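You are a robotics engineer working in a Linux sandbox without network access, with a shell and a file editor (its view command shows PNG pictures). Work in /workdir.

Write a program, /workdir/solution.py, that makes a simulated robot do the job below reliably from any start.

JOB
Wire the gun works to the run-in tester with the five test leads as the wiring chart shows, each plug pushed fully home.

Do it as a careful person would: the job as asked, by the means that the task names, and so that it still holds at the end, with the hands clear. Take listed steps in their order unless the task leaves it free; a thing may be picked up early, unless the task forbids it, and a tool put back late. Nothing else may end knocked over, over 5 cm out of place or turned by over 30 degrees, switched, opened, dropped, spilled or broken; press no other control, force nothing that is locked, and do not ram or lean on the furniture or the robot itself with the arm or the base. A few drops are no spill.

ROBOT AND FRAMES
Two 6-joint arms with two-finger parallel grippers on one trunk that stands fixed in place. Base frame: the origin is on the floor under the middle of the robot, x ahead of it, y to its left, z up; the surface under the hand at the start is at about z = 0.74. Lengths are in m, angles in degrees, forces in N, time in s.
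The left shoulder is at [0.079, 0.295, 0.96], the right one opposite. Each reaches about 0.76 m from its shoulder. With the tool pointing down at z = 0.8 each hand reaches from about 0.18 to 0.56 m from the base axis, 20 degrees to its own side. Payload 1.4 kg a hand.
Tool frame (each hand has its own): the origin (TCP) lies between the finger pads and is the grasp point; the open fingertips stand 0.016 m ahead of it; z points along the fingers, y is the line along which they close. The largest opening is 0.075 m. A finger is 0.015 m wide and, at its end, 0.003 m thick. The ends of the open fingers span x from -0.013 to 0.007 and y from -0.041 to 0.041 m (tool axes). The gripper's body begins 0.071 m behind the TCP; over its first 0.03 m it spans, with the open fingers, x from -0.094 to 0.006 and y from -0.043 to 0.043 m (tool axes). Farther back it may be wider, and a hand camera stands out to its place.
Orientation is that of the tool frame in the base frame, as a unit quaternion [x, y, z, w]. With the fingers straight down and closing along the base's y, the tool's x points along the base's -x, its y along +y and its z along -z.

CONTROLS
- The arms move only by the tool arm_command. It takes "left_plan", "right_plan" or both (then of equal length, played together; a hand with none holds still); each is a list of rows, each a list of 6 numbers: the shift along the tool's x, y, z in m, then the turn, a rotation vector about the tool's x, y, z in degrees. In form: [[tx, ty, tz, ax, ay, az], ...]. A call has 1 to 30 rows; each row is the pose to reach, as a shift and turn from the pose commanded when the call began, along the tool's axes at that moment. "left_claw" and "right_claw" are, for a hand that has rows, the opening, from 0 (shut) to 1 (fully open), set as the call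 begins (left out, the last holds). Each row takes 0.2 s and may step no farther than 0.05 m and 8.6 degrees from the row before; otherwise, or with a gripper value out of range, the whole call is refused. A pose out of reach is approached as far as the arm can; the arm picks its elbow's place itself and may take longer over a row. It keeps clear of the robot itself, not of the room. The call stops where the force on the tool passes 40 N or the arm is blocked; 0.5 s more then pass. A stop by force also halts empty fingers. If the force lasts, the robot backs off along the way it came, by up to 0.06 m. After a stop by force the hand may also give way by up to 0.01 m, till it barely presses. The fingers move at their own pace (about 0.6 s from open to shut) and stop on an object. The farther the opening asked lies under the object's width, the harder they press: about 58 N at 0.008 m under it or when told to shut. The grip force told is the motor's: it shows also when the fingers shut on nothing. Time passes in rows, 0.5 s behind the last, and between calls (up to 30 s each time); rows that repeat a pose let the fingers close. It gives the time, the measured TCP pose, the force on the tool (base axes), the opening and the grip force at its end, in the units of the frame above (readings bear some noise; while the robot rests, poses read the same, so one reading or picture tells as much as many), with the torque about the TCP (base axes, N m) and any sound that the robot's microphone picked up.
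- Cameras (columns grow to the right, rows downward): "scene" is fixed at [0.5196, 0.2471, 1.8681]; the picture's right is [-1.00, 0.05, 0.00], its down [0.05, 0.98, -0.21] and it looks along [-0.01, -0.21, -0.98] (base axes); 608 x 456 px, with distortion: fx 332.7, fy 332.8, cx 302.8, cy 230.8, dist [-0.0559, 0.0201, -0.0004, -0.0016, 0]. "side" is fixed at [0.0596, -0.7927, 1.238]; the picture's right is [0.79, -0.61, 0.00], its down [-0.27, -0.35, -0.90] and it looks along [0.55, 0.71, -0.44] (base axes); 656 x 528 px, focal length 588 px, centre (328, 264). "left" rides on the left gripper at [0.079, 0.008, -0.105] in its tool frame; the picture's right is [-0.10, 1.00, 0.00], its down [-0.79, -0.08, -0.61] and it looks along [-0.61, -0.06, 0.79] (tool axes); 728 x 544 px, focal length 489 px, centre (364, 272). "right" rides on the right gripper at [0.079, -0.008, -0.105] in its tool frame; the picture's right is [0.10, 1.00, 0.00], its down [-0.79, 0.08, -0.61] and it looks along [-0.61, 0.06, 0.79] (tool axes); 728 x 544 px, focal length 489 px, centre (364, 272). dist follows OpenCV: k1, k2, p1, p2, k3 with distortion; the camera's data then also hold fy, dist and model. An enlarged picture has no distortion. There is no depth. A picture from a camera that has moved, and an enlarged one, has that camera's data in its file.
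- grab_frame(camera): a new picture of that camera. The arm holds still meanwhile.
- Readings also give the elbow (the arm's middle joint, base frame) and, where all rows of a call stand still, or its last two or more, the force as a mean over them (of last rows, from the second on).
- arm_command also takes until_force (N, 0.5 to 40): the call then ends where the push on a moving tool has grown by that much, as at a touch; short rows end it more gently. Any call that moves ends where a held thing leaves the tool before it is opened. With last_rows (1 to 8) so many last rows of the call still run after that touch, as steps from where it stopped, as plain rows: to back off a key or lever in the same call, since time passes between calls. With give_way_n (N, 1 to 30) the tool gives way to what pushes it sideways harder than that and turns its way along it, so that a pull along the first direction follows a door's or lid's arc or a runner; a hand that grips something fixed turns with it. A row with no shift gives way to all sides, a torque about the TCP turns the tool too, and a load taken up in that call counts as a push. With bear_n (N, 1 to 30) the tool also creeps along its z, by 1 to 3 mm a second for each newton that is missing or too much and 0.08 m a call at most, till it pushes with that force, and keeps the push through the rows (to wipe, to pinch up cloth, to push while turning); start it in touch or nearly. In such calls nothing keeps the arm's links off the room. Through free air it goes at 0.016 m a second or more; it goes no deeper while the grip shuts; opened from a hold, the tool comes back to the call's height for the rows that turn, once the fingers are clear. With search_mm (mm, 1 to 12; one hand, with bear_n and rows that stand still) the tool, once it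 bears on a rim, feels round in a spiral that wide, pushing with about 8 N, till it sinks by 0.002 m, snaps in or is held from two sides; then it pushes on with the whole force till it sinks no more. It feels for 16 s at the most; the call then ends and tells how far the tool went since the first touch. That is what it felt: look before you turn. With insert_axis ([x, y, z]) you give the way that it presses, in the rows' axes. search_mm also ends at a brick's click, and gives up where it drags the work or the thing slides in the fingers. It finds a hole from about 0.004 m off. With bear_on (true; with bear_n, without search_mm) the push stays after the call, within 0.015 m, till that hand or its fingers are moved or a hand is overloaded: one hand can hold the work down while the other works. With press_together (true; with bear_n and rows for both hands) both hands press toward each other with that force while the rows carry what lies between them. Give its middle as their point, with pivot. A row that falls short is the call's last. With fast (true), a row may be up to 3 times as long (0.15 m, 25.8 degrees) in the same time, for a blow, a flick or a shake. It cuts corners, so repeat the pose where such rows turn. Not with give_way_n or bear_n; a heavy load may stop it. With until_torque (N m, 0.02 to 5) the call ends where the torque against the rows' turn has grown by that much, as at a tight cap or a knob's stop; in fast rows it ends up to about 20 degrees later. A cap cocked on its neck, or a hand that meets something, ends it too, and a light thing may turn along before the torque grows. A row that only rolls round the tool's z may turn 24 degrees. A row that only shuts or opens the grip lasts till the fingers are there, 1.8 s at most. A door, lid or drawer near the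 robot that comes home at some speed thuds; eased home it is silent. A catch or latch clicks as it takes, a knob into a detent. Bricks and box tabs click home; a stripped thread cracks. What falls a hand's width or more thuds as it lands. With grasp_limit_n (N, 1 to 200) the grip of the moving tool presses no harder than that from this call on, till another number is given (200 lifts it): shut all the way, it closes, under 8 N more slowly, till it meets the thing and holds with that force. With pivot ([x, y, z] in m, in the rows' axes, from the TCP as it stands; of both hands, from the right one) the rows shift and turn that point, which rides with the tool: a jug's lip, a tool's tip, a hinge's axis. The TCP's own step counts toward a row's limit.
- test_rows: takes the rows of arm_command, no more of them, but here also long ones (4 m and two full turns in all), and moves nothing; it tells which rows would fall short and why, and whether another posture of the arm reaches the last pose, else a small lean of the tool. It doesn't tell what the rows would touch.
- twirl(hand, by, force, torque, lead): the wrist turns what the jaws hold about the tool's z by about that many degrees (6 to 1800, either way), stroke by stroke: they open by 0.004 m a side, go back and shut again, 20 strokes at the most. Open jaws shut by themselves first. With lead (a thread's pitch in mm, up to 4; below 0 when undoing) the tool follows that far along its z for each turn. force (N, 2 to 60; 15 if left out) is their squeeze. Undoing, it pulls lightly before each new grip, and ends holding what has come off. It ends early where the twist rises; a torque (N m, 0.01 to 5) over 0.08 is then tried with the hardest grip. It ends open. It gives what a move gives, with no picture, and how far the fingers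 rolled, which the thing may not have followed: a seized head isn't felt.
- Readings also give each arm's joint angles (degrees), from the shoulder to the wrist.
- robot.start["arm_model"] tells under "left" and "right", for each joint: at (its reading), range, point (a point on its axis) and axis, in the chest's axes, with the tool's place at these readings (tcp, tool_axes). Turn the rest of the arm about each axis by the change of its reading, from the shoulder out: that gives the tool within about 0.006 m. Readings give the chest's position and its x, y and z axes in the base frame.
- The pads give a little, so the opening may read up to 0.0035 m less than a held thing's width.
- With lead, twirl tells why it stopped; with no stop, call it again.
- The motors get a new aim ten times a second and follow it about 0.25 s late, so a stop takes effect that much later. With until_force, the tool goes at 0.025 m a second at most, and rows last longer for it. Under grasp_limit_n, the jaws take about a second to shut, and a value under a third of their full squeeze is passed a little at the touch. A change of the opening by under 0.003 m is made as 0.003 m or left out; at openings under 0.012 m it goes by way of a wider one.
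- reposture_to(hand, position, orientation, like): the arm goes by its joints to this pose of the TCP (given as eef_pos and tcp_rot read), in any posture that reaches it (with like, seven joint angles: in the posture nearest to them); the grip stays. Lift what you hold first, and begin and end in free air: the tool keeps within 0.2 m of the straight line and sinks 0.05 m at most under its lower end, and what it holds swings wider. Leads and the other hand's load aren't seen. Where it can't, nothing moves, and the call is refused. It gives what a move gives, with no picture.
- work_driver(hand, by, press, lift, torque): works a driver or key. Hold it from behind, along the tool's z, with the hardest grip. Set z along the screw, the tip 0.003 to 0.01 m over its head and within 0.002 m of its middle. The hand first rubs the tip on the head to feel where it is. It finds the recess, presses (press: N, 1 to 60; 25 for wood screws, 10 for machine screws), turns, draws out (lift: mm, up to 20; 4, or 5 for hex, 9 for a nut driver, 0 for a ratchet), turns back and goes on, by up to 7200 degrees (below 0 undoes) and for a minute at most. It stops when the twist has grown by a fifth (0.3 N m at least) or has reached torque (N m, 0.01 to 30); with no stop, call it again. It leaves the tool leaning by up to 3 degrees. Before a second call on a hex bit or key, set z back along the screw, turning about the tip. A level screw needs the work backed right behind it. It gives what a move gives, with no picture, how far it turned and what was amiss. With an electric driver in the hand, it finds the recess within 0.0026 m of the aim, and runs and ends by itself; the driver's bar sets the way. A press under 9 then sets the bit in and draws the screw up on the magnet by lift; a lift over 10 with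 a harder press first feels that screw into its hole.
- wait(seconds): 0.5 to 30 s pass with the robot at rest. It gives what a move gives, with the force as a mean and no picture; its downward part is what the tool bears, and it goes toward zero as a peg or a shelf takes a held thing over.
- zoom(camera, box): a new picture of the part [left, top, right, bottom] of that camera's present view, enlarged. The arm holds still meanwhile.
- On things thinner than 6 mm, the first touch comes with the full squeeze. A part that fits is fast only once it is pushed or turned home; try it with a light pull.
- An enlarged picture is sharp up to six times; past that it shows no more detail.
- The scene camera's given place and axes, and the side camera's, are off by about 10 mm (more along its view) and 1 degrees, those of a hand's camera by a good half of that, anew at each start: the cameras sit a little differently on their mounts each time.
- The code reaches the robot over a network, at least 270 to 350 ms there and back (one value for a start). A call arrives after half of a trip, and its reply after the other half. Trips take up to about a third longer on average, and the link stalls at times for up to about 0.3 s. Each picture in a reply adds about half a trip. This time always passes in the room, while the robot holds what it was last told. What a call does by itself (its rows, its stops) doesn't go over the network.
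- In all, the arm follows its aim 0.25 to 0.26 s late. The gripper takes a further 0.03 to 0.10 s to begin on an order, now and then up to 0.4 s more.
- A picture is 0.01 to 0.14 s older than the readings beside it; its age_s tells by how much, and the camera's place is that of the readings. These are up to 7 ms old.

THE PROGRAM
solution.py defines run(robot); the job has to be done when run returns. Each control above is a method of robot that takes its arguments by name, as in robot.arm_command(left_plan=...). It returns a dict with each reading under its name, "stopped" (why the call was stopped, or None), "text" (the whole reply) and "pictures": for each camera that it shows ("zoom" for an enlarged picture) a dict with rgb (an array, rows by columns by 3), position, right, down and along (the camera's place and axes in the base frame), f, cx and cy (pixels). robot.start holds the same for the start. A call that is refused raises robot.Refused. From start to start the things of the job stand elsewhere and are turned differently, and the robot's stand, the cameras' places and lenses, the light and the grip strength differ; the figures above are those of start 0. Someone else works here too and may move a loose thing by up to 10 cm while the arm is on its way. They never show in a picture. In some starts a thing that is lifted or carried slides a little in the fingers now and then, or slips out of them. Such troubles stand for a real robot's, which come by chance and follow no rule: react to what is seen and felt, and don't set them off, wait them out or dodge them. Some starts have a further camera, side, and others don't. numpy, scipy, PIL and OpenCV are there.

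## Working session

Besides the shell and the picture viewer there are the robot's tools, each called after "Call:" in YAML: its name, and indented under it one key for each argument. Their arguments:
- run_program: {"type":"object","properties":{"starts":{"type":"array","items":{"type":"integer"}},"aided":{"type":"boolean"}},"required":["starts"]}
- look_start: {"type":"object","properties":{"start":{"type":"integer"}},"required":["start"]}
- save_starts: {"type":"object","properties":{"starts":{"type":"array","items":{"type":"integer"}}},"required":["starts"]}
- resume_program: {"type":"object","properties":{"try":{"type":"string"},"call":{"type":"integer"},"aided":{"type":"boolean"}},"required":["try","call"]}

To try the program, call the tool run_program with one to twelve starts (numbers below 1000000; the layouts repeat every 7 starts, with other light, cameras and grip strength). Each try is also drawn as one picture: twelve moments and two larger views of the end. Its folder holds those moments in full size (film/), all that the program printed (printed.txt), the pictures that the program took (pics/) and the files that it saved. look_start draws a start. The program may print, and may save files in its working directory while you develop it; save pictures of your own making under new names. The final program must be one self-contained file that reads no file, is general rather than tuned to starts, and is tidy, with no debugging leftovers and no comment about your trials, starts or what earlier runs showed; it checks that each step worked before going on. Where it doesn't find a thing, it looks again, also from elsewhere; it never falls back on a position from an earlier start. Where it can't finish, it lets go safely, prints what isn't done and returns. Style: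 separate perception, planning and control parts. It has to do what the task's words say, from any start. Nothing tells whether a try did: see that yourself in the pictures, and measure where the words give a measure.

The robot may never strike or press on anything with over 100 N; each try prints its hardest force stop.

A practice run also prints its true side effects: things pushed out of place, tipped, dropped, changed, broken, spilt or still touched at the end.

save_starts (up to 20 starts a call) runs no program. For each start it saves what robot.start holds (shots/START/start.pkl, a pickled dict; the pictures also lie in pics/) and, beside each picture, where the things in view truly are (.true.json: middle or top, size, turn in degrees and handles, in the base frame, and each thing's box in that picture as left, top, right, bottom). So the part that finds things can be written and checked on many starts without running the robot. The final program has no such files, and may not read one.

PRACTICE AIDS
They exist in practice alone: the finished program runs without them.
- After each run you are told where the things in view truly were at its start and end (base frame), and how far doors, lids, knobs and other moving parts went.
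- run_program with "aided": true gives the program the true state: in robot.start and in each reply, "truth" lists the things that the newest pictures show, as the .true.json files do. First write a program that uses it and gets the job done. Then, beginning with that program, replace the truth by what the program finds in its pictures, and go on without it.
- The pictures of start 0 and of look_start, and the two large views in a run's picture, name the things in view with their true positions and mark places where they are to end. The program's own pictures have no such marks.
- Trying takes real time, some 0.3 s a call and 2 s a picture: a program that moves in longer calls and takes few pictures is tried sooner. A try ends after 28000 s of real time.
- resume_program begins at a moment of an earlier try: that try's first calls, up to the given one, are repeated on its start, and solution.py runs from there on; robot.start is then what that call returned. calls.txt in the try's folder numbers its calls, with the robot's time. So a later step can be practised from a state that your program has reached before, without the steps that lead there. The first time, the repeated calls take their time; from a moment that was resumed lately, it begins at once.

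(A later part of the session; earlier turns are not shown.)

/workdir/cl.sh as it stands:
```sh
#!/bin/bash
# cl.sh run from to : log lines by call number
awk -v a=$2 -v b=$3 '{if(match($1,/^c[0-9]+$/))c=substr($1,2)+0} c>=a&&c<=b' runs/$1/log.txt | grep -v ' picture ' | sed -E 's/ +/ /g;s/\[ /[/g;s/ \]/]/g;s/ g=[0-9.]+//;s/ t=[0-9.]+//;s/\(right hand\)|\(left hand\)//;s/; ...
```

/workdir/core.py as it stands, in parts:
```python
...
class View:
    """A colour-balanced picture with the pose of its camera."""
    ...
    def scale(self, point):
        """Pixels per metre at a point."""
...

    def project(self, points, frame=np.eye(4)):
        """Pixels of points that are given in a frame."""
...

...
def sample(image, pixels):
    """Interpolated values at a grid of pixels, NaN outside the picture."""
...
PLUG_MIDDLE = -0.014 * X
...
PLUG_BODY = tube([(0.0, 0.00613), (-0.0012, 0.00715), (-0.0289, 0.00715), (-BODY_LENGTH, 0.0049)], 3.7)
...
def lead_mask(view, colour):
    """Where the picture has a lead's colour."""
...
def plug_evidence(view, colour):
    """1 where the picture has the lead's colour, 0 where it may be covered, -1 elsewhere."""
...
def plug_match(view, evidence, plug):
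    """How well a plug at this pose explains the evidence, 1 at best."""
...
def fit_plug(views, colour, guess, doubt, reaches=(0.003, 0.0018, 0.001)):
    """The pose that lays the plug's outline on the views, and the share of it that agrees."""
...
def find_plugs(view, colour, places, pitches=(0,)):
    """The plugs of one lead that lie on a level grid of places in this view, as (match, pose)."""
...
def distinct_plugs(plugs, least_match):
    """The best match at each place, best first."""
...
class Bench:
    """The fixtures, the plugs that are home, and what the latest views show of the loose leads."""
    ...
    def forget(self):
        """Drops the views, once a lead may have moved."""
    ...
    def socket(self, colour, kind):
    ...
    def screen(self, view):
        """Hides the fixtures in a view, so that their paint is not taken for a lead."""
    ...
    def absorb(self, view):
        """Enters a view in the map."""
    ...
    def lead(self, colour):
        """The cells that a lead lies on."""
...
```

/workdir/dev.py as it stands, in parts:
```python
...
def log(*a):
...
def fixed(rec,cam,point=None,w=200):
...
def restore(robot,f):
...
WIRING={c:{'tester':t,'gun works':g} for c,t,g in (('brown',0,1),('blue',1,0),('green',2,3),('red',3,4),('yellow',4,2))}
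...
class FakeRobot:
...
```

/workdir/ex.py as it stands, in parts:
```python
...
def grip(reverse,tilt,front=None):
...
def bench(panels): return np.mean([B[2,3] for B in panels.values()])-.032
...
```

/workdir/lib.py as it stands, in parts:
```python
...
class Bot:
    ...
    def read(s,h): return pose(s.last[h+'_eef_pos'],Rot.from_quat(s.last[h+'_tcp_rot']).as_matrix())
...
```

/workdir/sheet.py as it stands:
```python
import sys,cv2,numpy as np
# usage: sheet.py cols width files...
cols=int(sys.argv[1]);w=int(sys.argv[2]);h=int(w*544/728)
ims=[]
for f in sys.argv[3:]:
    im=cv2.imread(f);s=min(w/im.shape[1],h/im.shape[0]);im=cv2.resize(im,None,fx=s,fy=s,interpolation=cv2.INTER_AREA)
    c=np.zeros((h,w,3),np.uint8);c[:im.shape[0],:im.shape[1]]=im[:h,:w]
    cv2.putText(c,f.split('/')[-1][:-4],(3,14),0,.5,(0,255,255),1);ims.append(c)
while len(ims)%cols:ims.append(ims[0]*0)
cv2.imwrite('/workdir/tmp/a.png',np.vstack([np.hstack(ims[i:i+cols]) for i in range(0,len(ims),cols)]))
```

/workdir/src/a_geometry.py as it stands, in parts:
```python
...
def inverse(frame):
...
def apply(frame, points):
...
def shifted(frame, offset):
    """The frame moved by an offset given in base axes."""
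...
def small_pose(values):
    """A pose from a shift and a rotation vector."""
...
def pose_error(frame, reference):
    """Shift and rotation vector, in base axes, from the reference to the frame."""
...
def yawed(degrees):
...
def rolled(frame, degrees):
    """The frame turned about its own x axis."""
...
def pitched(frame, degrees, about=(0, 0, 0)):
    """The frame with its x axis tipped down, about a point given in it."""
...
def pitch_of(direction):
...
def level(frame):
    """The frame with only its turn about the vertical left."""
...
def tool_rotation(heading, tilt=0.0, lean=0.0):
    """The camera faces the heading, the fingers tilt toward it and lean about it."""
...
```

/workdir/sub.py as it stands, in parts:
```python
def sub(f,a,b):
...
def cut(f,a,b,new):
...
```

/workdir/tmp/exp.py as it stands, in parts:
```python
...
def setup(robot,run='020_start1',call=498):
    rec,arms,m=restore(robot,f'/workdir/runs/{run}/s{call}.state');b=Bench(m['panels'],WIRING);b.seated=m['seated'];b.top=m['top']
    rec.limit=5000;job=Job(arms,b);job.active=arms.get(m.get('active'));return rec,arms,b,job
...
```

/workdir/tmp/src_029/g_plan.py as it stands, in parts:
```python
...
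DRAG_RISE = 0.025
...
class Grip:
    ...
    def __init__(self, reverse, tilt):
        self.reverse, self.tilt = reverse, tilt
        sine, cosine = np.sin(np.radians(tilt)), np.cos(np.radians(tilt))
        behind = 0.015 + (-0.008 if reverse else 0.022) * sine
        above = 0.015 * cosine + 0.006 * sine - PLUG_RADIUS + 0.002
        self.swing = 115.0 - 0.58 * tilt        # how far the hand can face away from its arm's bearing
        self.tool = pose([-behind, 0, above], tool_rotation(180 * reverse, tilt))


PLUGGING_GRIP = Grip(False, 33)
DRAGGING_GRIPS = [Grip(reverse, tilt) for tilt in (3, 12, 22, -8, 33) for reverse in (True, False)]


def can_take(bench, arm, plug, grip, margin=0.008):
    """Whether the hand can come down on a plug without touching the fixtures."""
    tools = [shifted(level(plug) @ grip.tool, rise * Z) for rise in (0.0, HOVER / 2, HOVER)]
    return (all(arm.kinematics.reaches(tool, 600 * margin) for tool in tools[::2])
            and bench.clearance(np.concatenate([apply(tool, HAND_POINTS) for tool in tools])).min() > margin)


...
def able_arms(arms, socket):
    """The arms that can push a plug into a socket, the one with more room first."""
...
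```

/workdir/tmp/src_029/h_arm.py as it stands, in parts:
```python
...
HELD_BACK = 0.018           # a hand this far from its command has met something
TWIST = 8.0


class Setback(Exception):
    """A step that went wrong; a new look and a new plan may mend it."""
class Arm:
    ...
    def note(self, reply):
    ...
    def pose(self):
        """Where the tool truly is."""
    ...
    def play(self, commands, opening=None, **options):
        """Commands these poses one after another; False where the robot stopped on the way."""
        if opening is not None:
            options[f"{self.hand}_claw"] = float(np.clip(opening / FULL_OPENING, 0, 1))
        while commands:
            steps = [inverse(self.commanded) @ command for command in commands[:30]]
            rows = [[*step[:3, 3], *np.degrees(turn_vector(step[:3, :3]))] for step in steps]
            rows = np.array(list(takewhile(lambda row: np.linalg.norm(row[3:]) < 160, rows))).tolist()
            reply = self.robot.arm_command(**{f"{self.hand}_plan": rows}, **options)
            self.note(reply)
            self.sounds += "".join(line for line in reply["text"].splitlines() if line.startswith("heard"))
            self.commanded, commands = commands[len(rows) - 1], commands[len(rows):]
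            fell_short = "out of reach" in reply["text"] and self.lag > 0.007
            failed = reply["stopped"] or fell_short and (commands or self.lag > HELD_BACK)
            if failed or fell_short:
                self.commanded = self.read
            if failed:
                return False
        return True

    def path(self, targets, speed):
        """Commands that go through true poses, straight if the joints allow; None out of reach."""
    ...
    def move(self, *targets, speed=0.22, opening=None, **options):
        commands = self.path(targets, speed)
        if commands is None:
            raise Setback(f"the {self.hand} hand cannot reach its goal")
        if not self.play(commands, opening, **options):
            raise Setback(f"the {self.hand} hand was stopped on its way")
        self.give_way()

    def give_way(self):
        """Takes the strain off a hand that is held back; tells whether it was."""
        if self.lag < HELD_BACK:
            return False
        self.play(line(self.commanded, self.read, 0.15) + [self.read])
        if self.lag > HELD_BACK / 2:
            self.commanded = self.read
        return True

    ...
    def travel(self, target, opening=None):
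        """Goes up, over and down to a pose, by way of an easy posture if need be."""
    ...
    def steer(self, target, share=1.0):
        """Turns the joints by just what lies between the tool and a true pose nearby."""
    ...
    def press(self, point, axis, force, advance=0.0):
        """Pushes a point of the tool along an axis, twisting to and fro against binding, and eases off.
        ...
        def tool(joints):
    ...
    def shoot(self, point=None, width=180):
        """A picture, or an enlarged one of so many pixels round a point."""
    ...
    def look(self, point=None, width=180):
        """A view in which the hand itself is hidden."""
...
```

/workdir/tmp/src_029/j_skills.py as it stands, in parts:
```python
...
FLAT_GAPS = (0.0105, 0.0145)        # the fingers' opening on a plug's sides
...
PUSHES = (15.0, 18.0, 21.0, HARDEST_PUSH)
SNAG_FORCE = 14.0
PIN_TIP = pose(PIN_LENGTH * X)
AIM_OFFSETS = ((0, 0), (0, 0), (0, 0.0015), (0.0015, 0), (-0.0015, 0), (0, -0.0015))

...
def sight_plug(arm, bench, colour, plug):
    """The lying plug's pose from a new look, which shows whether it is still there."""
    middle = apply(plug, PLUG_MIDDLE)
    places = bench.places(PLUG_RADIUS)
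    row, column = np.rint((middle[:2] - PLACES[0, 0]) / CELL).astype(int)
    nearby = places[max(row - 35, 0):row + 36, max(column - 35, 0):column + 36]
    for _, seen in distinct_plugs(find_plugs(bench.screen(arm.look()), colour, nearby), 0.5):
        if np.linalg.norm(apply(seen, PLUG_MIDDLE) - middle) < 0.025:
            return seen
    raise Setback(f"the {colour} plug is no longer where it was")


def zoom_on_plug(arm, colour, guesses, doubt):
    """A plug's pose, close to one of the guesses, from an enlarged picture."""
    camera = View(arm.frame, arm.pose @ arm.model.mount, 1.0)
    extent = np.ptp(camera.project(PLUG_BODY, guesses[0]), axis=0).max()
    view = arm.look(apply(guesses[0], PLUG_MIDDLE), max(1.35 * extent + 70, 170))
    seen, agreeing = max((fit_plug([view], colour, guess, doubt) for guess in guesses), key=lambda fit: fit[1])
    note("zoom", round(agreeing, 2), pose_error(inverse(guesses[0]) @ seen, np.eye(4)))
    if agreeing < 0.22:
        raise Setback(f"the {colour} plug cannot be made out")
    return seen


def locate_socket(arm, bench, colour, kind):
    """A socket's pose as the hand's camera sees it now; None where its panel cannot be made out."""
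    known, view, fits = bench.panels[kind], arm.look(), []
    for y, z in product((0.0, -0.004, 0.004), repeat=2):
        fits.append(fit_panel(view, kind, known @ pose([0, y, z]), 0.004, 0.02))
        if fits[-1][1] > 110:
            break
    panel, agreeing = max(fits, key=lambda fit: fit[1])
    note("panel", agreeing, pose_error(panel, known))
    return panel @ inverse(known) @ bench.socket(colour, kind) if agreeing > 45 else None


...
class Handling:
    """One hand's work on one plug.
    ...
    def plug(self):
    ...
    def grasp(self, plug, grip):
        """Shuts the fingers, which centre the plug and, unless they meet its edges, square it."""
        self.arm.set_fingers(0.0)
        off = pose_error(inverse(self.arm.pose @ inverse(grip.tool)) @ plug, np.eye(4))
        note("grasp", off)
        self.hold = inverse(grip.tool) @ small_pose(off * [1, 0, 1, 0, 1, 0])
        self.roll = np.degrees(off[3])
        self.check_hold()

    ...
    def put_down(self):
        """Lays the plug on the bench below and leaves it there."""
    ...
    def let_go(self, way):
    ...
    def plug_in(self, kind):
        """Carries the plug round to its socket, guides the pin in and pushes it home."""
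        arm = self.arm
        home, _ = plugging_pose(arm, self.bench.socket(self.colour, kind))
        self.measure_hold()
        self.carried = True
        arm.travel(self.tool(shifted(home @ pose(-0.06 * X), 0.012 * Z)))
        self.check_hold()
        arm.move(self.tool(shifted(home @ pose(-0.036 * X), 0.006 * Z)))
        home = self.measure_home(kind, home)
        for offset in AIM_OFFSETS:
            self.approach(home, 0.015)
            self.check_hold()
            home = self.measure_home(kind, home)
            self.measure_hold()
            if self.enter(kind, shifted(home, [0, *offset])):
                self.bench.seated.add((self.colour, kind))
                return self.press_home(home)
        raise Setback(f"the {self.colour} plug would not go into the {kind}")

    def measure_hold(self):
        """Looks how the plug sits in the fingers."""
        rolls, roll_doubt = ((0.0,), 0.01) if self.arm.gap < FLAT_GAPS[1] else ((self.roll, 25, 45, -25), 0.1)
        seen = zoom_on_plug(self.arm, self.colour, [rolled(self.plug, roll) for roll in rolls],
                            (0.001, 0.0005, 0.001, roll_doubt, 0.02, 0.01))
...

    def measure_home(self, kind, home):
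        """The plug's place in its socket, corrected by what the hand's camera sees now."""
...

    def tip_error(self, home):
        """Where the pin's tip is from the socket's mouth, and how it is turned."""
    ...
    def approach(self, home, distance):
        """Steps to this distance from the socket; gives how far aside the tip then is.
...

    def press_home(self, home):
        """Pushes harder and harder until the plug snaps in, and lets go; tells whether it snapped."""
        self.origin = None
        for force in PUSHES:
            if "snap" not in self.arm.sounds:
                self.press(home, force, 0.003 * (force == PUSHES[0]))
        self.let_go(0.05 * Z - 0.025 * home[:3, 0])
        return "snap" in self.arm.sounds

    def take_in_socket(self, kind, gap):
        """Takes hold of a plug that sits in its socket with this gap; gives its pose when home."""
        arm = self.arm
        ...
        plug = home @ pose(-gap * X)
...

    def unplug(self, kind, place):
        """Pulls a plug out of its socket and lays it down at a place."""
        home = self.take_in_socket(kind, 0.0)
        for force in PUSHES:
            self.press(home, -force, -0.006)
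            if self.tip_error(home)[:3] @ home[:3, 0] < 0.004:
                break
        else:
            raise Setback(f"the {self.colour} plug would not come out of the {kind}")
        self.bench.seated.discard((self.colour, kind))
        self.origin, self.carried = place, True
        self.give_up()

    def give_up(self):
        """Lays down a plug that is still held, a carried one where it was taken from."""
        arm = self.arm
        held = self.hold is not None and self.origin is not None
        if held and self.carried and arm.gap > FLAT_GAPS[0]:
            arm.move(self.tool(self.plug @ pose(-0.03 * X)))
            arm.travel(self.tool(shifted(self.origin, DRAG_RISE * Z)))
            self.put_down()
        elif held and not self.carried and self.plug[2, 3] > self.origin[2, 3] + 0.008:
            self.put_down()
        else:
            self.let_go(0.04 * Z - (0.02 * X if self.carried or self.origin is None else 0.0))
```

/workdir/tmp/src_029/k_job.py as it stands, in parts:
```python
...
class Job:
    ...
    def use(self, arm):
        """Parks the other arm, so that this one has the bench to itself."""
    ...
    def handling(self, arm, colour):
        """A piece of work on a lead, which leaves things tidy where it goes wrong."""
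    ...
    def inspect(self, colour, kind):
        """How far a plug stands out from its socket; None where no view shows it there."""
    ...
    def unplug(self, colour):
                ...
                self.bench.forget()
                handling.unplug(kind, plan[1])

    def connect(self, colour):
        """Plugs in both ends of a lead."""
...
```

```bash
cd /workdir; export OMP_NUM_THREADS=1; cat > tmp/e2.py <<'E'
import sys;sys.path.insert(0,'/workdir')
from sub import *
# arm: re-sync
sub('src/h_arm.py','''TWIST = 8.0
''','''FREE_LAG = 0.007            # what friction and sag leave between them in free air
TWIST = 8.0
''')
sub('src/h_arm.py','''        self.give_way()

    def give_way(self):''','''        self.give_way()
        if self.lag > FREE_LAG:         # a stop leaves the robot's own command a little off this one
            self.commanded = self.read

    def give_way(self):''')
sub('src/h_arm.py','''fell_short = "out of reach" in reply["text"] and self.lag > 0.007''','''fell_short = "out of reach" in reply["text"] and self.lag > FREE_LAG''')
sub('src/h_arm.py','''        if self.lag > HELD_BACK / 2:
            self.commanded = self.read
        return True''','''        if self.lag > FREE_LAG:
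            self.commanded = self.read
        return True''')
# grips
sub('src/g_plan.py','''        self.tool = pose([-behind, 0, above], tool_rotation(180 * reverse, tilt))

''','''        self.tool = pose([-behind, 0, above], tool_rotation(180 * reverse, tilt))

    def on(self, plug):
        """The tool's pose at a lying plug. For plugging in, it follows a tail that the lead holds up."""
        pitch = pitch_of(plug[:, 0])
        return pitched(level(plug), pitch if self is PLUGGING_GRIP and pitch > 6 else 0) @ self.tool

''')
sub('src/g_plan.py','shifted(level(plug) @ grip.tool, rise * Z)','shifted(grip.on(plug), rise * Z)')
s=open('/workdir/src/j_skills.py').read().replace('level(plug) @ grip.tool','grip.on(plug)');open('/workdir/src/j_skills.py','w').write(s)
cut('src/j_skills.py','    for _, seen in distinct_plugs(find_plugs(bench.screen','def zoom_on_plug','''    fits = [(match + 0.04 * (seen[:3, 0] @ plug[:3, 0] - 1), seen)
            for match, seen in find_plugs(bench.screen(arm.look()), colour, nearby, (0, 11, 22))]
    for _, seen in distinct_plugs(fits, 0.5):
        if np.linalg.norm(apply(seen, PLUG_MIDDLE) - middle) < 0.025:
            return seen
    raise Setback(f"the {colour} plug is no longer where it was")


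''')
cut('src/j_skills.py','def zoom_on_plug','def locate_socket','''def zoom_on_plug(arm, colour, guesses, doubt):
    """A plug's pose, close to one of the guesses, from an enlarged picture."""
    camera = View(arm.frame, arm.pose @ arm.model.mount, 1.0)
    extent = np.ptp(camera.project(PLUG_BODY, guesses[0]), axis=0).max()
    view = arm.look(apply(guesses[0], PLUG_MIDDLE), max(1.35 * extent + 70, 170))
    evidence = plug_evidence(view, colour)
    seen, agreeing = max((fit_plug([view], colour, guess, doubt) for guess in guesses),
                         key=lambda fit: fit[1] + plug_match(view, evidence, fit[0]))
    note("zoom", round(agreeing, 2), pose_error(inverse(guesses[0]) @ seen, np.eye(4)))
    if agreeing < 0.22:
        raise Setback(f"the {colour} plug cannot be made out")
    return seen


''')
sub('src/j_skills.py','small_pose(off * [1, 0, 1, 0, 1, 0])','small_pose(off * [1, 0, 1, 0, grip is PLUGGING_GRIP, 0])')
cut('src/j_skills.py','    def measure_hold(self):','    def measure_home','''    def measure_hold(self, tips=(0,)):
        """Looks how the plug sits in the fingers, where it may have tipped by these angles."""
        rolls, roll_doubt = ((0.0,), 0.01) if self.arm.gap < FLAT_GAPS[1] else ((self.roll, 25, 45, -25), 0.1)
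        guesses = [rolled(pitched(self.plug, tip, PLUGGING_GRIP.tool[:3, 3]), roll) for tip in tips for roll in rolls]
        seen = zoom_on_plug(self.arm, self.colour, guesses, (0.001, 0.0005, 0.001, roll_doubt, 0.02, 0.01))
        if seen[:3, 0] @ self.plug[:3, 0] < np.cos(np.radians(MOST_TIP)):
            raise Setback(f"the {self.colour} plug has tipped in the fingers")
        self.roll = np.degrees(pose_error(inverse(self.plug) @ seen, np.eye(4))[3])
        self.hold = inverse(self.arm.pose) @ rolled(seen, -self.roll)

''')
sub('src/j_skills.py','''            home = self.measure_home(kind, home)
            self.measure_hold()
            if self.enter''','''            home = self.measure_home(kind, home)
            self.measure_hold((0, -24, 24, -38, 38))
            if self.enter''')
sub('src/j_skills.py','SNAG_FORCE = 14.0\n','SNAG_FORCE = 14.0\nMOST_TIP = 18.0\n')
cut('src/j_skills.py','    def press_home(self, home):','    def take_in_socket','''    def press_home(self, home):
        """Pushes firmly, then harder until the plug has snapped in, and lets go; tells whether it has."""
        self.origin = None
        self.press(home, PUSHES[0], 0.003)
        for force in PUSHES[1:]:
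            if "snap" not in self.arm.sounds:
                self.press(home, force)
        self.let_go(0.05 * Z - 0.025 * home[:3, 0])
        return "snap" in self.arm.sounds

''')
cut('src/j_skills.py','    def unplug(self, kind, place):','    def give_up','''    def unplug(self, kind, place):
        """Pulls a plug straight out of its socket; it is to be laid at a place if need be."""
        home = self.take_in_socket(kind, 0.0)
        for _ in range(6):
            self.press(home, 0.0, -0.012)
            if self.tip_error(home)[:3] @ home[:3, 0] < 0.0:
                self.bench.seated.discard((self.colour, kind))
                self.origin, self.carried = place, True
                return home
        raise Setback(f"the {self.colour} plug would not come out of the {kind}")

''')
cut('src/j_skills.py','    def give_up(self):',None,'''    def give_up(self):
        """Lays down a plug that is still held, a carried one where it was taken from."""
        arm = self.arm
        held = self.hold is not None and self.origin is not None
        with suppress(Setback):
            if held and self.carried and arm.gap > FLAT_GAPS[0]:
                arm.move(self.tool(self.plug @ pose(-0.03 * X)))
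                arm.travel(self.tool(shifted(self.origin, DRAG_RISE * Z)))
                return self.put_down()
            if held and not self.carried and self.plug[2, 3] > self.origin[2, 3] + 0.008:
                return self.put_down()
        self.let_go(0.04 * Z - (0.02 * X if self.carried or self.origin is None else 0.0))

''')
sub('src/k_job.py','''                handling.unplug(kind, plan[1])
''','''                handling.unplug(kind, plan[1])
                handling.give_up()
''')
E
python3 tmp/e2.py; ./build.sh; cat > solution.py <<'E'
import sys;sys.path.insert(0,"/workdir");sys.path.insert(0,"/workdir/tmp")
from dev import *
from exp import setup
def tr(rec,tag):
    rec.grab_frame(camera='scene')
    for t in rec.truth or []:
        if 'brown' in str(t) or 'blue' in str(t): log(tag,t)
def run(robot):
  try:
    rec,arms,b,job=setup(robot,'029_start5',547);tr(rec,'start')
    c,k='brown','tester';log('gap',job.inspect(c,k))
    arm=job.use(able_arms(arms.values(),b.socket(c,k))[0]);h=Handling(arm,b,c)
    home=h.unplug(k,pose([.3,.3,.747],yawed(70)));ax=home[:3,0];arm.shoot();fixed(rec,'scene',home[:3,3],110)
    h.approach(home,0.015);home=h.measure_home(k,home);h.measure_hold();h.approach(home,0.009);h.approach(home,0.003)
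    for dz in (0.012,0.026):
        arm.steer(h.tool(shifted(home,-0.002*ax-dz*Z)@inverse(PIN_TIP)));arm.shoot();fixed(rec,'scene',home[:3,3],110)
    arm.steer(h.tool(shifted(home,-0.06*ax-0.027*Z)@inverse(PIN_TIP)));arm.shoot();fixed(rec,'scene',home[:3,3],110)
    arm.move(h.tool(shifted(home@pose(-0.07*X),0.03*Z)));arm.shoot();fixed(rec,'scene',home[:3,3],110)
    log(h.plug_in(k));log('gap',job.inspect(c,k));tr(rec,'end')
  except BaseException: log(traceback.format_exc())
E
python3 -c "import dev"
```

```text
(no output)
```

Call:
resume_program:
  try: "029_start5"
  call: 547
  aided: true

```text
start 5: the program ran to its end; ended at 1061 s after 53 calls; force stops 0; side effects: none; picture: runs/030_start5/film.png
truly, at the start (base frame, m): brown test lead middle [0.557, -0.385, 0.743]; brown plug middle [0.406, -0.357, 0.747], turned 65.0 degrees; brown plug middle [0.421, -0.313, 0.747], turned 83.0 degrees; blue test lead middle [0.538, 0.199, 0.773]; blue plug middle [0.413, 0.241, 0.747], turned 74.0 degrees; blue plug middle [0.435, 0.284, 0.747], turned -42.0 degrees; green test lead middle [0.638, 0.323, 0.743]; green plug middle [0.484, 0.333, 0.747], turned 24.0 degrees; green plug middle [0.495, 0.38, 0.747], turned 28.0 degrees; red test lead middle [0.604, -0.435, 0.743]; red plug middle [0.459, -0.489, 0.747], turned 170.0 degrees; red plug middle [0.451, -0.443, 0.747], turned -6.0 degrees; yellow test lead middle [0.522, 0.546, 0.743]; yellow plug middle [0.377, 0.493, 0.747], turned 11.0 degrees; yellow plug middle [0.368, 0.54, 0.747], turned -51.0 degrees
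truly, at the end (base frame, m): brown test lead middle [0.392, 0.081, 0.766]; brown plug middle [0.467, -0.111, 0.776], turned -64.0 degrees; brown plug middle [0.465, 0.212, 0.776], turned -90.0 degrees; blue test lead middle [0.452, 0.113, 0.755]; blue plug middle [0.467, -0.067, 0.776], turned -90.0 degrees; blue plug middle [0.467, 0.169, 0.776], turned 78.0 degrees; green test lead middle [0.638, 0.323, 0.743]; green plug middle [0.484, 0.333, 0.747], turned -126.0 degrees; green plug middle [0.495, 0.38, 0.747], turned 80.0 degrees; red test lead middle [0.324, 0.115, 0.741]; red plug middle [0.351, -0.108, 0.747], turned -132.0 degrees; red plug middle [0.185, 0.184, 0.651], turned 24.0 degrees; yellow test lead middle [0.522, 0.546, 0.743]; yellow plug middle [0.377, 0.493, 0.747], turned 15.0 degrees; yellow plug middle [0.368, 0.54, 0.747], turned -51.0 degrees; wiring chart middle [0.753, 0.041, 0.907], turned -83.0 degrees
```

```bash
cd /workdir; W=250 ./cl.sh 030_start5 0 700 | grep -v -E '^ c[0-9]+ [lr] n=3 ' | cut -c1-250; ls runs/030_start5/*.jpg | wc -l
```

```text
start {'name': 'brown test lead', 'centre': [0.392, 0.081, 0.768], 'corners': [[0.442, -0.111, 0.776], [0.439, 0.213, 0.777], [0.335, 0.194, 0.75], [0.406, -0.102, 0.77]], 'top_z': 0.781}
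start {'name': 'brown plug', 'centre': [0.467, -0.111, 0.776], 'size': [0.014, 0.014, 0.054], 'yaw': -62.0, 'tilt': 90, 'foot_top_z': [0.769, 0.783]}
start {'name': 'brown plug', 'centre': [0.464, 0.213, 0.777], 'size': [0.014, 0.014, 0.054], 'yaw': -114.0, 'tilt': 88, 'foot_top_z': [0.768, 0.785]}
start {'name': 'blue test lead', 'centre': [0.452, 0.112, 0.755], 'corners': [[0.478, 0.239, 0.764], [0.478, 0.239, 0.764], [0.415, -0.06, 0.772], [0.442, -0.067, 0.776]], 'top_z': 0.777}
start {'name': 'blue plug', 'centre': [0.467, -0.067, 0.776], 'size': [0.014, 0.014, 0.054], 'yaw': -90.0, 'tilt': 90, 'foot_top_z': [0.769, 0.783]}
start {'name': 'blue plug', 'centre': [0.467, 0.169, 0.776], 'size': [0.014, 0.014, 0.054], 'yaw': 68.0, 'tilt': 91, 'foot_top_z': [0.768, 0.783]}
 c549 r n=11 [.266 -.457 .948] [-0.3 0.5 -0.1] e=[-3.5 2.5 -1.6 -0.1 -0.5 -0.4] F=[-1.8 0.6 -0.9] gap=.074 
 c550 l n=9 [.423 .237 0.866] [-10.7 16.7 0.8] e=[6.6 2.3 5.1 0.1 -1.9 0.4] F=[-5.2 1.6 -0.8] gap=.074 
 > panel 330 [-0.1 0.4 -0.7 0.2 0.1 -0.1]
 > gap 0 0.84 0.85 [-1.9 -0.1 -0.1 -2.5 1.5 0.2]
gap .001939456061088933
 c553 l n=8 [.414 .226 0.823] [1.8 33.3 0.2] e=[0.7 1.5 2.8 -0. -0.2 -0.] F=[0.4 0. 0.4] gap=0.028 
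 > panel 184 [-0.5 0.4 -0.1 0.3 0.1 0.1]
 c558 l n=2 [.434 0.224 .786] [2. 33. 0.2] e=[-1. 0.6 -0.2 0.2 0.1 0.3] F=[-1.2 -0.1 0.8] gap=.013 
 > grasp [-1.3 -0. -0.2 44.8 -0.1 -0.3]
 c559 l n=14 [.427 .222 0.786] [2.2 34.1 -1.] e=[3.5 -0.9 0.1 -1. -1. 0.3] F=[2.4 0.2 -0.5] gap=.013 
 > pressed 0.0 [7.1 -0.7 0.7 -0.9 -1.3 0.5]
 c560 l n=14 [.410 .224 .786] [2.2 33.1 -0.6] e=[-1.8 0.2 0.1 -0.6 0.1 0.2] F=[-0.3 0.5 0.4] gap=.013 || heard: pop
 > pressed 0.0 heard: pop [-10.4 0.5 0.5 -0.5 -0.2 0.4]
 > tip [-13.6 0. 2.2 0.2 0.2 0.]
 > panel 149 [-0.3 0.5 0.3 0.3 0.2 0.1]
 > zoom 0.41 [-0.5 -0.1 -0.4 0.1 1.5 0.1]
 > tip [-12. -0.5 2.3 0.4 0.4 -0.2]
 > tip [-3.4 -1.9 3.8 -0. -0.3 -0.3]
 c574 l n=6 [.370 .223 .757] [1.9 35.8 -0.2] e=[6.8 -0.2 3.8 -0.6 -1.1 -0.2] F=[1.1 0.5 0.8] gap=.013 
 c577 l n=4 [.361 .224 .811] [1.9 33.6 0.5] e=[-3.8 1. -4.9 0.2 0.8 0.1] F=[0.8 0.3 -1.8] gap=.013 
 > zoom 0.36 [-0.3 -0.1 0.2 -0.1 0.2 0.]
 c581 l n=8 [.376 0.223 .797] [1.9 35. 0.] e=[0.6 0.2 0.9 -0.3 -0.3 0.4] F=[-0.1 -0.6 1.8] gap=.013 
 > panel 158 [-0.2 0.7 -0.1 0.3 0.1 -0.]
 > tip [-14.5 1.2 6.2 0.1 0.1 -0.2]
 > panel 144 [-0.5 1.1 -0. 0.3 -0. 0.1]
 > zoom 0.42 [-0.4 0.1 -0.2 0.1 0.3 -0.2]
 > tip [-10.6 0.2 2.7 -0.1 0.4 -0.2]
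 > tip [-2.7 -0.5 0.7 0.2 0.3 0.]
 > tip [3.2 -0.4 0.5 0.2 -0.2 0.]
 c590 l n=16 [.433 .223 .785] [2. 34.8 -1.2] e=[-2.2 -1.4 -1.6 -1.1 0.6 -0.1] F=[1.6 0.1 -2.5] gap=.013 
 > pressed 8.0 [12.3 -1. -0.1 -1.3 0. 0.2]
 > zoom 0.39 [-0.4 -0.4 -0.1 0.1 -0.1 0.1]
 > panel 117 [-1.1 -0.2 0. 0.4 -0.1 -0.1]
 > entered [12. -0.1 -0.4 -1.2 -0.1 0.3]
 c593 l n=20 [.434 .224 0.785] [2.1 34.6 -1.3] e=[-4. -1. -2.2 -1.2 0.9 0.] F=[-3. 0.2 0.4] gap=.013 
 > pressed 15.0 [12.9 -0.8 -0.9 -1.3 0.1 0.4]
 c594 l n=22 [.434 .224 .784] [2.2 34.6 -1.2] e=[-3.9 -1.4 -2.3 -1.1 0.9 0.1] F=[-3.2 0. 2.3] gap=.012 || heard: snap
 > pressed 18.0 heard: snap [13.1 -0.9 -1. -1.2 0.2 0.4]
 c595 l n=2 [0.435 .224 .785] [2. 34.7 -0.8] e=[-3.6 -0.9 -2.1 -0.6 0.8 -0.1] F=[-2.1 1. 1.7] gap=0.028 
 c596 l n=4 [.411 .226 .832] [2.3 34.7 -0.5] e=[1.4 0.4 -2.1 -0. 0. 0.2] F=[1.5 -0.3 -0.5] gap=0.028 
True
 c597 l n=9 [.417 .233 .862] [-10.9 15.5 0.3] e=[0.5 -0.3 0.9 -0.2 -0.6 0.3] F=[-2.2 0. 1.1] gap=.074 
 > panel 315 [-0.1 0.6 -1.1 0.1 0.1 -0.1]
 > gap 0 0.87 0.85 [-1.9 -0.3 -0.1 -13.4 -0. 1.8]
gap .001019579620384586
end {'name': 'brown test lead', 'centre': [0.392, 0.081, 0.766], 'corners': [[0.442, -0.111, 0.776], [0.44, 0.212, 0.776], [0.331, 0.194, 0.749], [0.406, -0.102, 0.77]], 'top_z': 0.776}
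end {'name': 'brown plug', 'centre': [0.467, -0.111, 0.776], 'size': [0.014, 0.014, 0.054], 'yaw': -64.0, 'tilt': 90, 'foot_top_z': [0.769, 0.783]}
end {'name': 'brown plug', 'centre': [0.465, 0.212, 0.776], 'size': [0.014, 0.014, 0.054], 'yaw': -90.0, 'tilt': 90, 'foot_top_z': [0.768, 0.785]}
end {'name': 'blue test lead', 'centre': [0.452, 0.113, 0.755], 'corners': [[0.477, 0.242, 0.763], [0.477, 0.242, 0.768], [0.415, -0.06, 0.772], [0.442, -0.067, 0.776]], 'top_z': 0.776}
end {'name': 'blue plug', 'centre': [0.467, -0.067, 0.776], 'size': [0.014, 0.014, 0.054], 'yaw': -90.0, 'tilt': 90, 'foot_top_z': [0.769, 0.783]}
end {'name': 'blue plug', 'centre': [0.467, 0.169, 0.776], 'size': [0.014, 0.014, 0.054], 'yaw': 78.0, 'tilt': 90, 'foot_top_z': [0.768, 0.783]}
23
```

```bash
cd /workdir; grep picture runs/030_start5/log.txt | awk '{printf "%s:%s%s ",$1,$3,$4}'; python3 sheet.py 3 400 runs/030_start5/p0{03,04,07,08,09,10,12,13,14}.jpg
```

```text
c551:0 c552:1 c554:2 c561:3 c562:4scene c564:5 c565:6 c569:7 c570:8scene c572:9 c573:10scene c575:11 c576:12scene c578:13 c579:14scene c580:15 c583:16 c585:17 c586:18 c591:19 c592:20 c598:21 c599:22 
```

View /workdir/tmp/a.png

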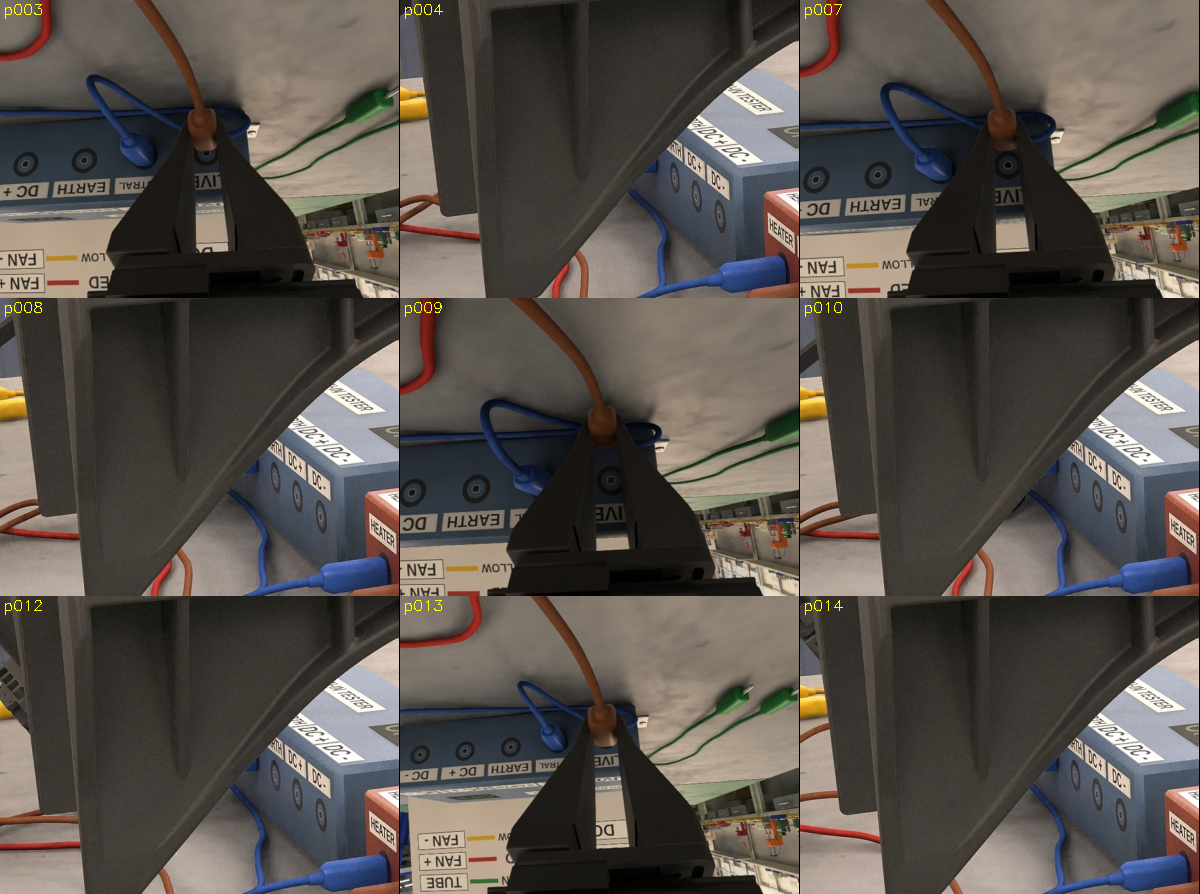

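```bash
cd /workdir; export OMP_NUM_THREADS=1; cat > tmp/cg.py <<'E'
import sys;sys.path.insert(0,'/workdir');sys.path.insert(0,'/workdir/tmp')
from hp import *
def shares(view,colour,socket):
    angles,radii=np.meshgrid(np.radians(np.arange(0,360,4)),np.arange(0.008,0.017,0.001))
    rim=view.project(np.dstack([0*radii-0.002,radii*np.cos(angles),radii*np.sin(angles)]),socket)
    w=0.001*view.scale(socket[:3,3]);out={}
    for o in LEAD_COLOURS:
        if o==colour: continue
        depth=cv2.distanceTransform(np.uint8(lead_mask(view,o)),cv2.DIST_L2,5)/w
        core=(depth>1.0)&(ndimage.maximum_filter(depth,int(8*w))<2.4)
        out[o]=np.nanmean(sample(np.float32(core),rim))
    return out
for run in [f'029_start{i}' for i in (5,1,2,3,4,6)]:
    st=sorted(glob.glob(f'runs/{run}/s[0-9]*.state'))[0];rec,arms,m=restore(FakeRobot(),st);b=Bench(m['panels'],WIRING);res=[]
    for l in open(f'runs/{run}/log.txt'):
        if 'picture' in l: pic=int(l.split()[-1])
        if '> gap' in l:
            v,d=look(f'runs/{run}/p{pic:03d}.pkl');ctr=np.array(v.rgb.shape[1::-1])/2
            c,k=min(product(LEAD_COLOURS,b.panels),key=lambda e:np.linalg.norm(v.project(PLUG_MIDDLE,b.socket(*e))-ctr))
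            s=shares(v,c,b.socket(c,k));o=max(s,key=s.get)
            res.append(f'{pic}{c[:2]}{k[0]}:{o[:2]}{s[o]:.3f}' if s[o]>0.002 else '.')
    print(run,' '.join(res))
E
python3 tmp/cg.py
```

```text
029_start5 . 93blg:re0.015 . 175brt:bl0.025 . . . . . . . 323reg:br0.015 . 346blg:re0.015 . 350yeg:br0.011 352grg:br0.011 354reg:br0.012 . . . . . . . 372blg:re0.017 . 376yeg:br0.011 378grg:br0.010 380reg:br0.012 . . . . . . . 398blg:re0.020 . 402yeg:br0.013 404grg:br0.014 406reg:br0.014 . . . . . . . 424blg:re0.017 . 428yeg:br0.011 430grg:br0.010 432reg:br0.012 . . . . . . . 450blg:re0.019 . 454yeg:br0.010 456grg:br0.011 458reg:br0.012 . . . . . . .
029_start1 . . . . 237reg:br0.023 . . 293yeg:br0.004 . 395grg:br0.002 397grg:br0.014 399blg:re0.031 . 403yeg:br0.017 405grg:br0.026 407reg:br0.043 . . . . . .
029_start2 . . 102reg:br0.057 . . . . 222yeg:br0.013 . 291grg:br0.018 293blg:br0.040 . 297yeg:br0.011 299grg:br0.012 301reg:br0.015 . . . . .
029_start3 . . . 114blg:re0.008 . . 167grg:br0.036 189reg:br0.033 . . 254yeg:br0.008 256yeg:br0.032 259yeg:br0.030 261blg:br0.003 . 265yeg:br0.031 267grg:br0.023 269reg:br0.045 . . . . .
029_start4 . 73blg:re0.030 . . . 179grg:br0.006 235reg:br0.018 . . . 291blg:re0.024 . 295yeg:br0.024 297grg:br0.020 299reg:br0.052 . . . . . .
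029_start6 . . . . . 201grg:br0.016 . . . . 318blg:re0.024 . 322yeg:br0.010 324grg:br0.010 326reg:br0.011 . . . . .
```

```bash
cd /workdir; export OMP_NUM_THREADS=1; cat > tmp/cg.py <<'E'
import sys;sys.path.insert(0,'/workdir');sys.path.insert(0,'/workdir/tmp')
from hp import *
for run in [f'029_start{i}' for i in (5,1,2,3,4,6)]:
    st=max(glob.glob(f'runs/{run}/s[0-9]*.state'),key=lambda f:int(f.split('/s')[-1][:-6]));rec,arms,m=restore(FakeRobot(),st);b=Bench(m['panels'],WIRING);res=[];b.top=m['top']
    for l in open(f'runs/{run}/log.txt'):
        if 'picture' in l: pic=int(l.split()[-1])
        if '> gap' in l and pic<365:
            v,d=look(f'runs/{run}/p{pic:03d}.pkl');ctr=np.array(v.rgb.shape[1::-1])/2
            c,k=min(product(LEAD_COLOURS,b.panels),key=lambda e:np.linalg.norm(v.project(PLUG_MIDDLE,b.socket(*e))-ctr))
            b.seated.add((c,k));b.forget();b.absorb(look(f'runs/{run}/p{pic-1:03d}.pkl')[0])
            D=np.linalg.norm(PLACES-b.socket(c,k)[:2,3],axis=-1)
            s={o:np.sort(np.r_[D[b.lead(o)],np.ones(9)])[8] for o in LEAD_COLOURS if o!=c};o=min(s,key=s.get)
            res.append(f'{pic}{c[:2]}{k[0]}:{o[:2]}{s[o]*1000:.0f}' if s[o]<0.06 else '.')
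    print(run,' '.join(res))
E
python3 tmp/cg.py
```

```text
029_start5 . . . 175brt:bl51 177brt:bl35 180brt:bl30 183brt:bl31 211grt:bl24 . 262yet:bl26 . . 344ret:bl21 . . . . . 356brt:bl30 359brt:bl30 362brt:bl30 .
029_start1 . 93brt:bl52 185blg:br60 213blt:br44 . 253ret:bl56 . .
029_start2 . . . . . . 206yet:re56 . 256grt:bl59 . . 295brg:ye58 . . . 303brt:bl55 . 307grt:bl59 309ret:gr58 311yet:re59
029_start3 . . 95blt:br55 . 146grt:bl59 . . . . 237yet:re60 . . . . . . . . . . . . .
029_start4 . . . . 163grt:bl57 . . . 273yet:re56 . 291blg:br58 293brg:ye59 . . . . . . . . .
029_start6 . . . . 174grt:bl47 . . . 297yet:re58 316yeg:br59 . 320brg:ye60 . . . . . 332grt:bl57 334ret:gr59 .
```

```bash
cd /workdir; for r in 029_start*; do :; done; for r in runs/029_start*; do grep -B2 -A0 'changed by as much' $r/log.txt | grep -v picture | sed -E 's/ +/ /g;s/\[ /[/g;s/ \]/]/g;s/ t=[0-9.]+//;s/: the force on the tool changed.*//;s/0\.([0-9]{3})[0-9]/.\1/g;s/\{.*\}//' | grep -E 'stopped|n=2' | sed "s/^/${r: -1}/"; done; W=200 ./cl.sh 029_start4 272 276; W=260 ./cl.sh 029_start4 520 524
```

```text
0 c271 l n=2 [.358 .244 .753] [-72.1 2.8 -0.6] e=[0.2 -3.6 8.1 0.2 -0. 0.3] F=[-0.8 -0.3 4.7] gap=.001 g=58.2 
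0 c272 l n=10 [.377 .257 0.78] [-67.2 12. 5.3] e=[76.3 -69.8 5.4 -8.5 -7.2 15.7] F=[-1.4 -0.5 0.1] gap=.001 g=57.8  || stopped in row 7 (left hand)
0 c306 l n=2 [.375 .228 .753] [-66.7 3.2 -0.5] e=[-10.7 8.1 2.3 1.7 2.2 1.6] F=[0.1 1. 4.7] gap=.000 g=57.6 
0 c307 l n=11 [0.389 .232 .772] [-65.8 6.1 2.4] e=[67.8 -95.9 -3.4 -3.9 -2.5 19.9] F=[-0.6 -0.5 -1.6] gap=0.0 g=57.2  || stopped in row 4 (left hand)
0 c1122 l n=2 [.574 .300 .750] [31.6 12. 0.1] e=[-0.6 -1. 3.2 0.6 0.2 -0.2] F=[2.4 0.1 2.6] gap=.002 g=58.5 
0 c1123 l n=25 [.570 .302 .768] [28.9 11.5 0.7] e=[306.5 -256. -4.2 -4.6 -0.4 84.3] F=[-2.4 0.1 -0.5] gap=.002 g=58.5  || stopped in row 4 (left hand)
0 c1156 l n=2 [.616 .328 .750] [13.2 21.9 0.] e=[-0.3 1.5 3.6 0.1 -0.1 0.3] F=[0.4 0. 0.1] gap=.001 g=58.3 
0 c1157 l n=20 [.615 .328 .751] [13.1 21.6 0.1] e=[134.3 -227.3 -22.7 -5.1 0.2 83.] F=[-2. 0. -0.6] gap=.001 g=58.2  || stopped in row 2 (left hand)
1 c394 l n=2 [.305 .128 .755] [39.2 3.1 -1.] e=[2.3 -3.3 3.8 -0.9 -0.5 -0.6] F=[1.9 -2.6 1.] gap=.013 g=57.0 
1 c395 l n=14 [.379 0.063 0.771] [71. 12. 3.6] e=[-16.6 88.9 -9.9 10.2 0. 3.4] F=[1.1 0.3 0.1] gap=.013 g=57.4  || stopped in row 12 (left hand)
2 c218 l n=2 [.366 -.162 .757] [-63.3 21.8 -0.3] e=[-0.2 -0.5 4.6 -0.4 -0.2 -0.3] F=[-2. 2.6 0.] gap=0.013 g=58.2 
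2 c219 l n=18 [.366 -.159 .778] [-64.1 21.5 -0.4] e=[5.5 -210.3 1.2 -2.5 -0.1 47.5] F=[-0.1 0.3 -0.9] gap=0.013 g=57.9  || stopped in row 3 (left hand)
4 c519 l n=2 [.331 -.228 .757] [-40. 33.3 0.] e=[1.7 -1.1 4.1 -0.5 -0.2 0.1] F=[1.1 -2.6 0.9] gap=.013 g=52.1 
4 c520 l n=18 [.329 -.223 .773] [-40.1 32.6 0.4] e=[43.4 -176.1 -2.3 0.3 1. 59.3] F=[-1. 2.2 0.3] gap=0.013 g=52.2  || stopped in row 3 (left hand)
4 c554 l n=2 [.329 -.225 .756] [-38.7 33. 0.] e=[0.4 -3.1 6.5 -0.5 -0.2 -0.1] F=[-1.2 2.2 1.8] gap=.013 g=51.8 
4 c555 l n=18 [.328 -.222 .756] [-38.6 32.6 0.2] e=[42. -176.6 -19.8 -0.8 0.8 60.3] F=[-3.9 10. 0.2] gap=.013 g=52.1  || stopped in row 2 (left hand)
 c272 r n=5 [.446 -.402 0.959] [-0.1 7.7 -0.5] e=[-2.9 -1.8 -1. -0.6 0.3 -0.] F=[-2.4 0.9 -0.9] gap=0.075 
 c274 r n=8 [.380 -.162 .968] [0.2 0.2 0.3] e=[1. -1.7 -1.6 0.2 -0.3 0.2] F=[-4.4 -2. -2.1] gap=0.0 
 c276 r n=5 [.281 -.102 .936] [0. -10.3 -0.8] e=[1.2 -2.2 -3.2 -0.9 0.3 0.1] F=[1.8 1.1 0.6] gap=.074 
 c520 l n=18 [.329 -.223 .773] [-40.1 32.6 0.4] e=[43.4 -176.1 -2.3 0.3 1. 59.3] F=[-1. 2.2 0.3] gap=0.013 {'until_force': 14.0} || stopped in row 3 : the force on the tool changed by as much as was asked; the commanded pose now lies on the row's line, as far 
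PRINT Trying again, as the left hand was stopped on its way.
 c521 l n=3 [.329 -.222 .770] [-40. 32.8 0.2] e=[-0.9 -0.5 -2.7 0.3 0.1 -0.1] F=[1.4 -1. -0.6] gap=0.013 
 c522 l n=3 [.330 -.225 .765] [-40. 33.8 -0.3] e=[0.4 -2.2 5. -0.4 -0.2 -0.1] F=[0.5 -0.5 1.1] gap=0.013 
 c523 l n=3 [.329 -.222 0.758] [-40. 33.3 0.1] e=[0.4 -1.5 4.6 -0.3 -0.4 0.] F=[-0.2 1.2 1.2] gap=0.013 
 c524 l n=2 [.329 -.222 .757] [-40. 33.1 -0.1] e=[0.3 -1.6 4.4 -0.4 -0.1 -0.] F=[-0.7 2.3 1.] gap=0.028 
```

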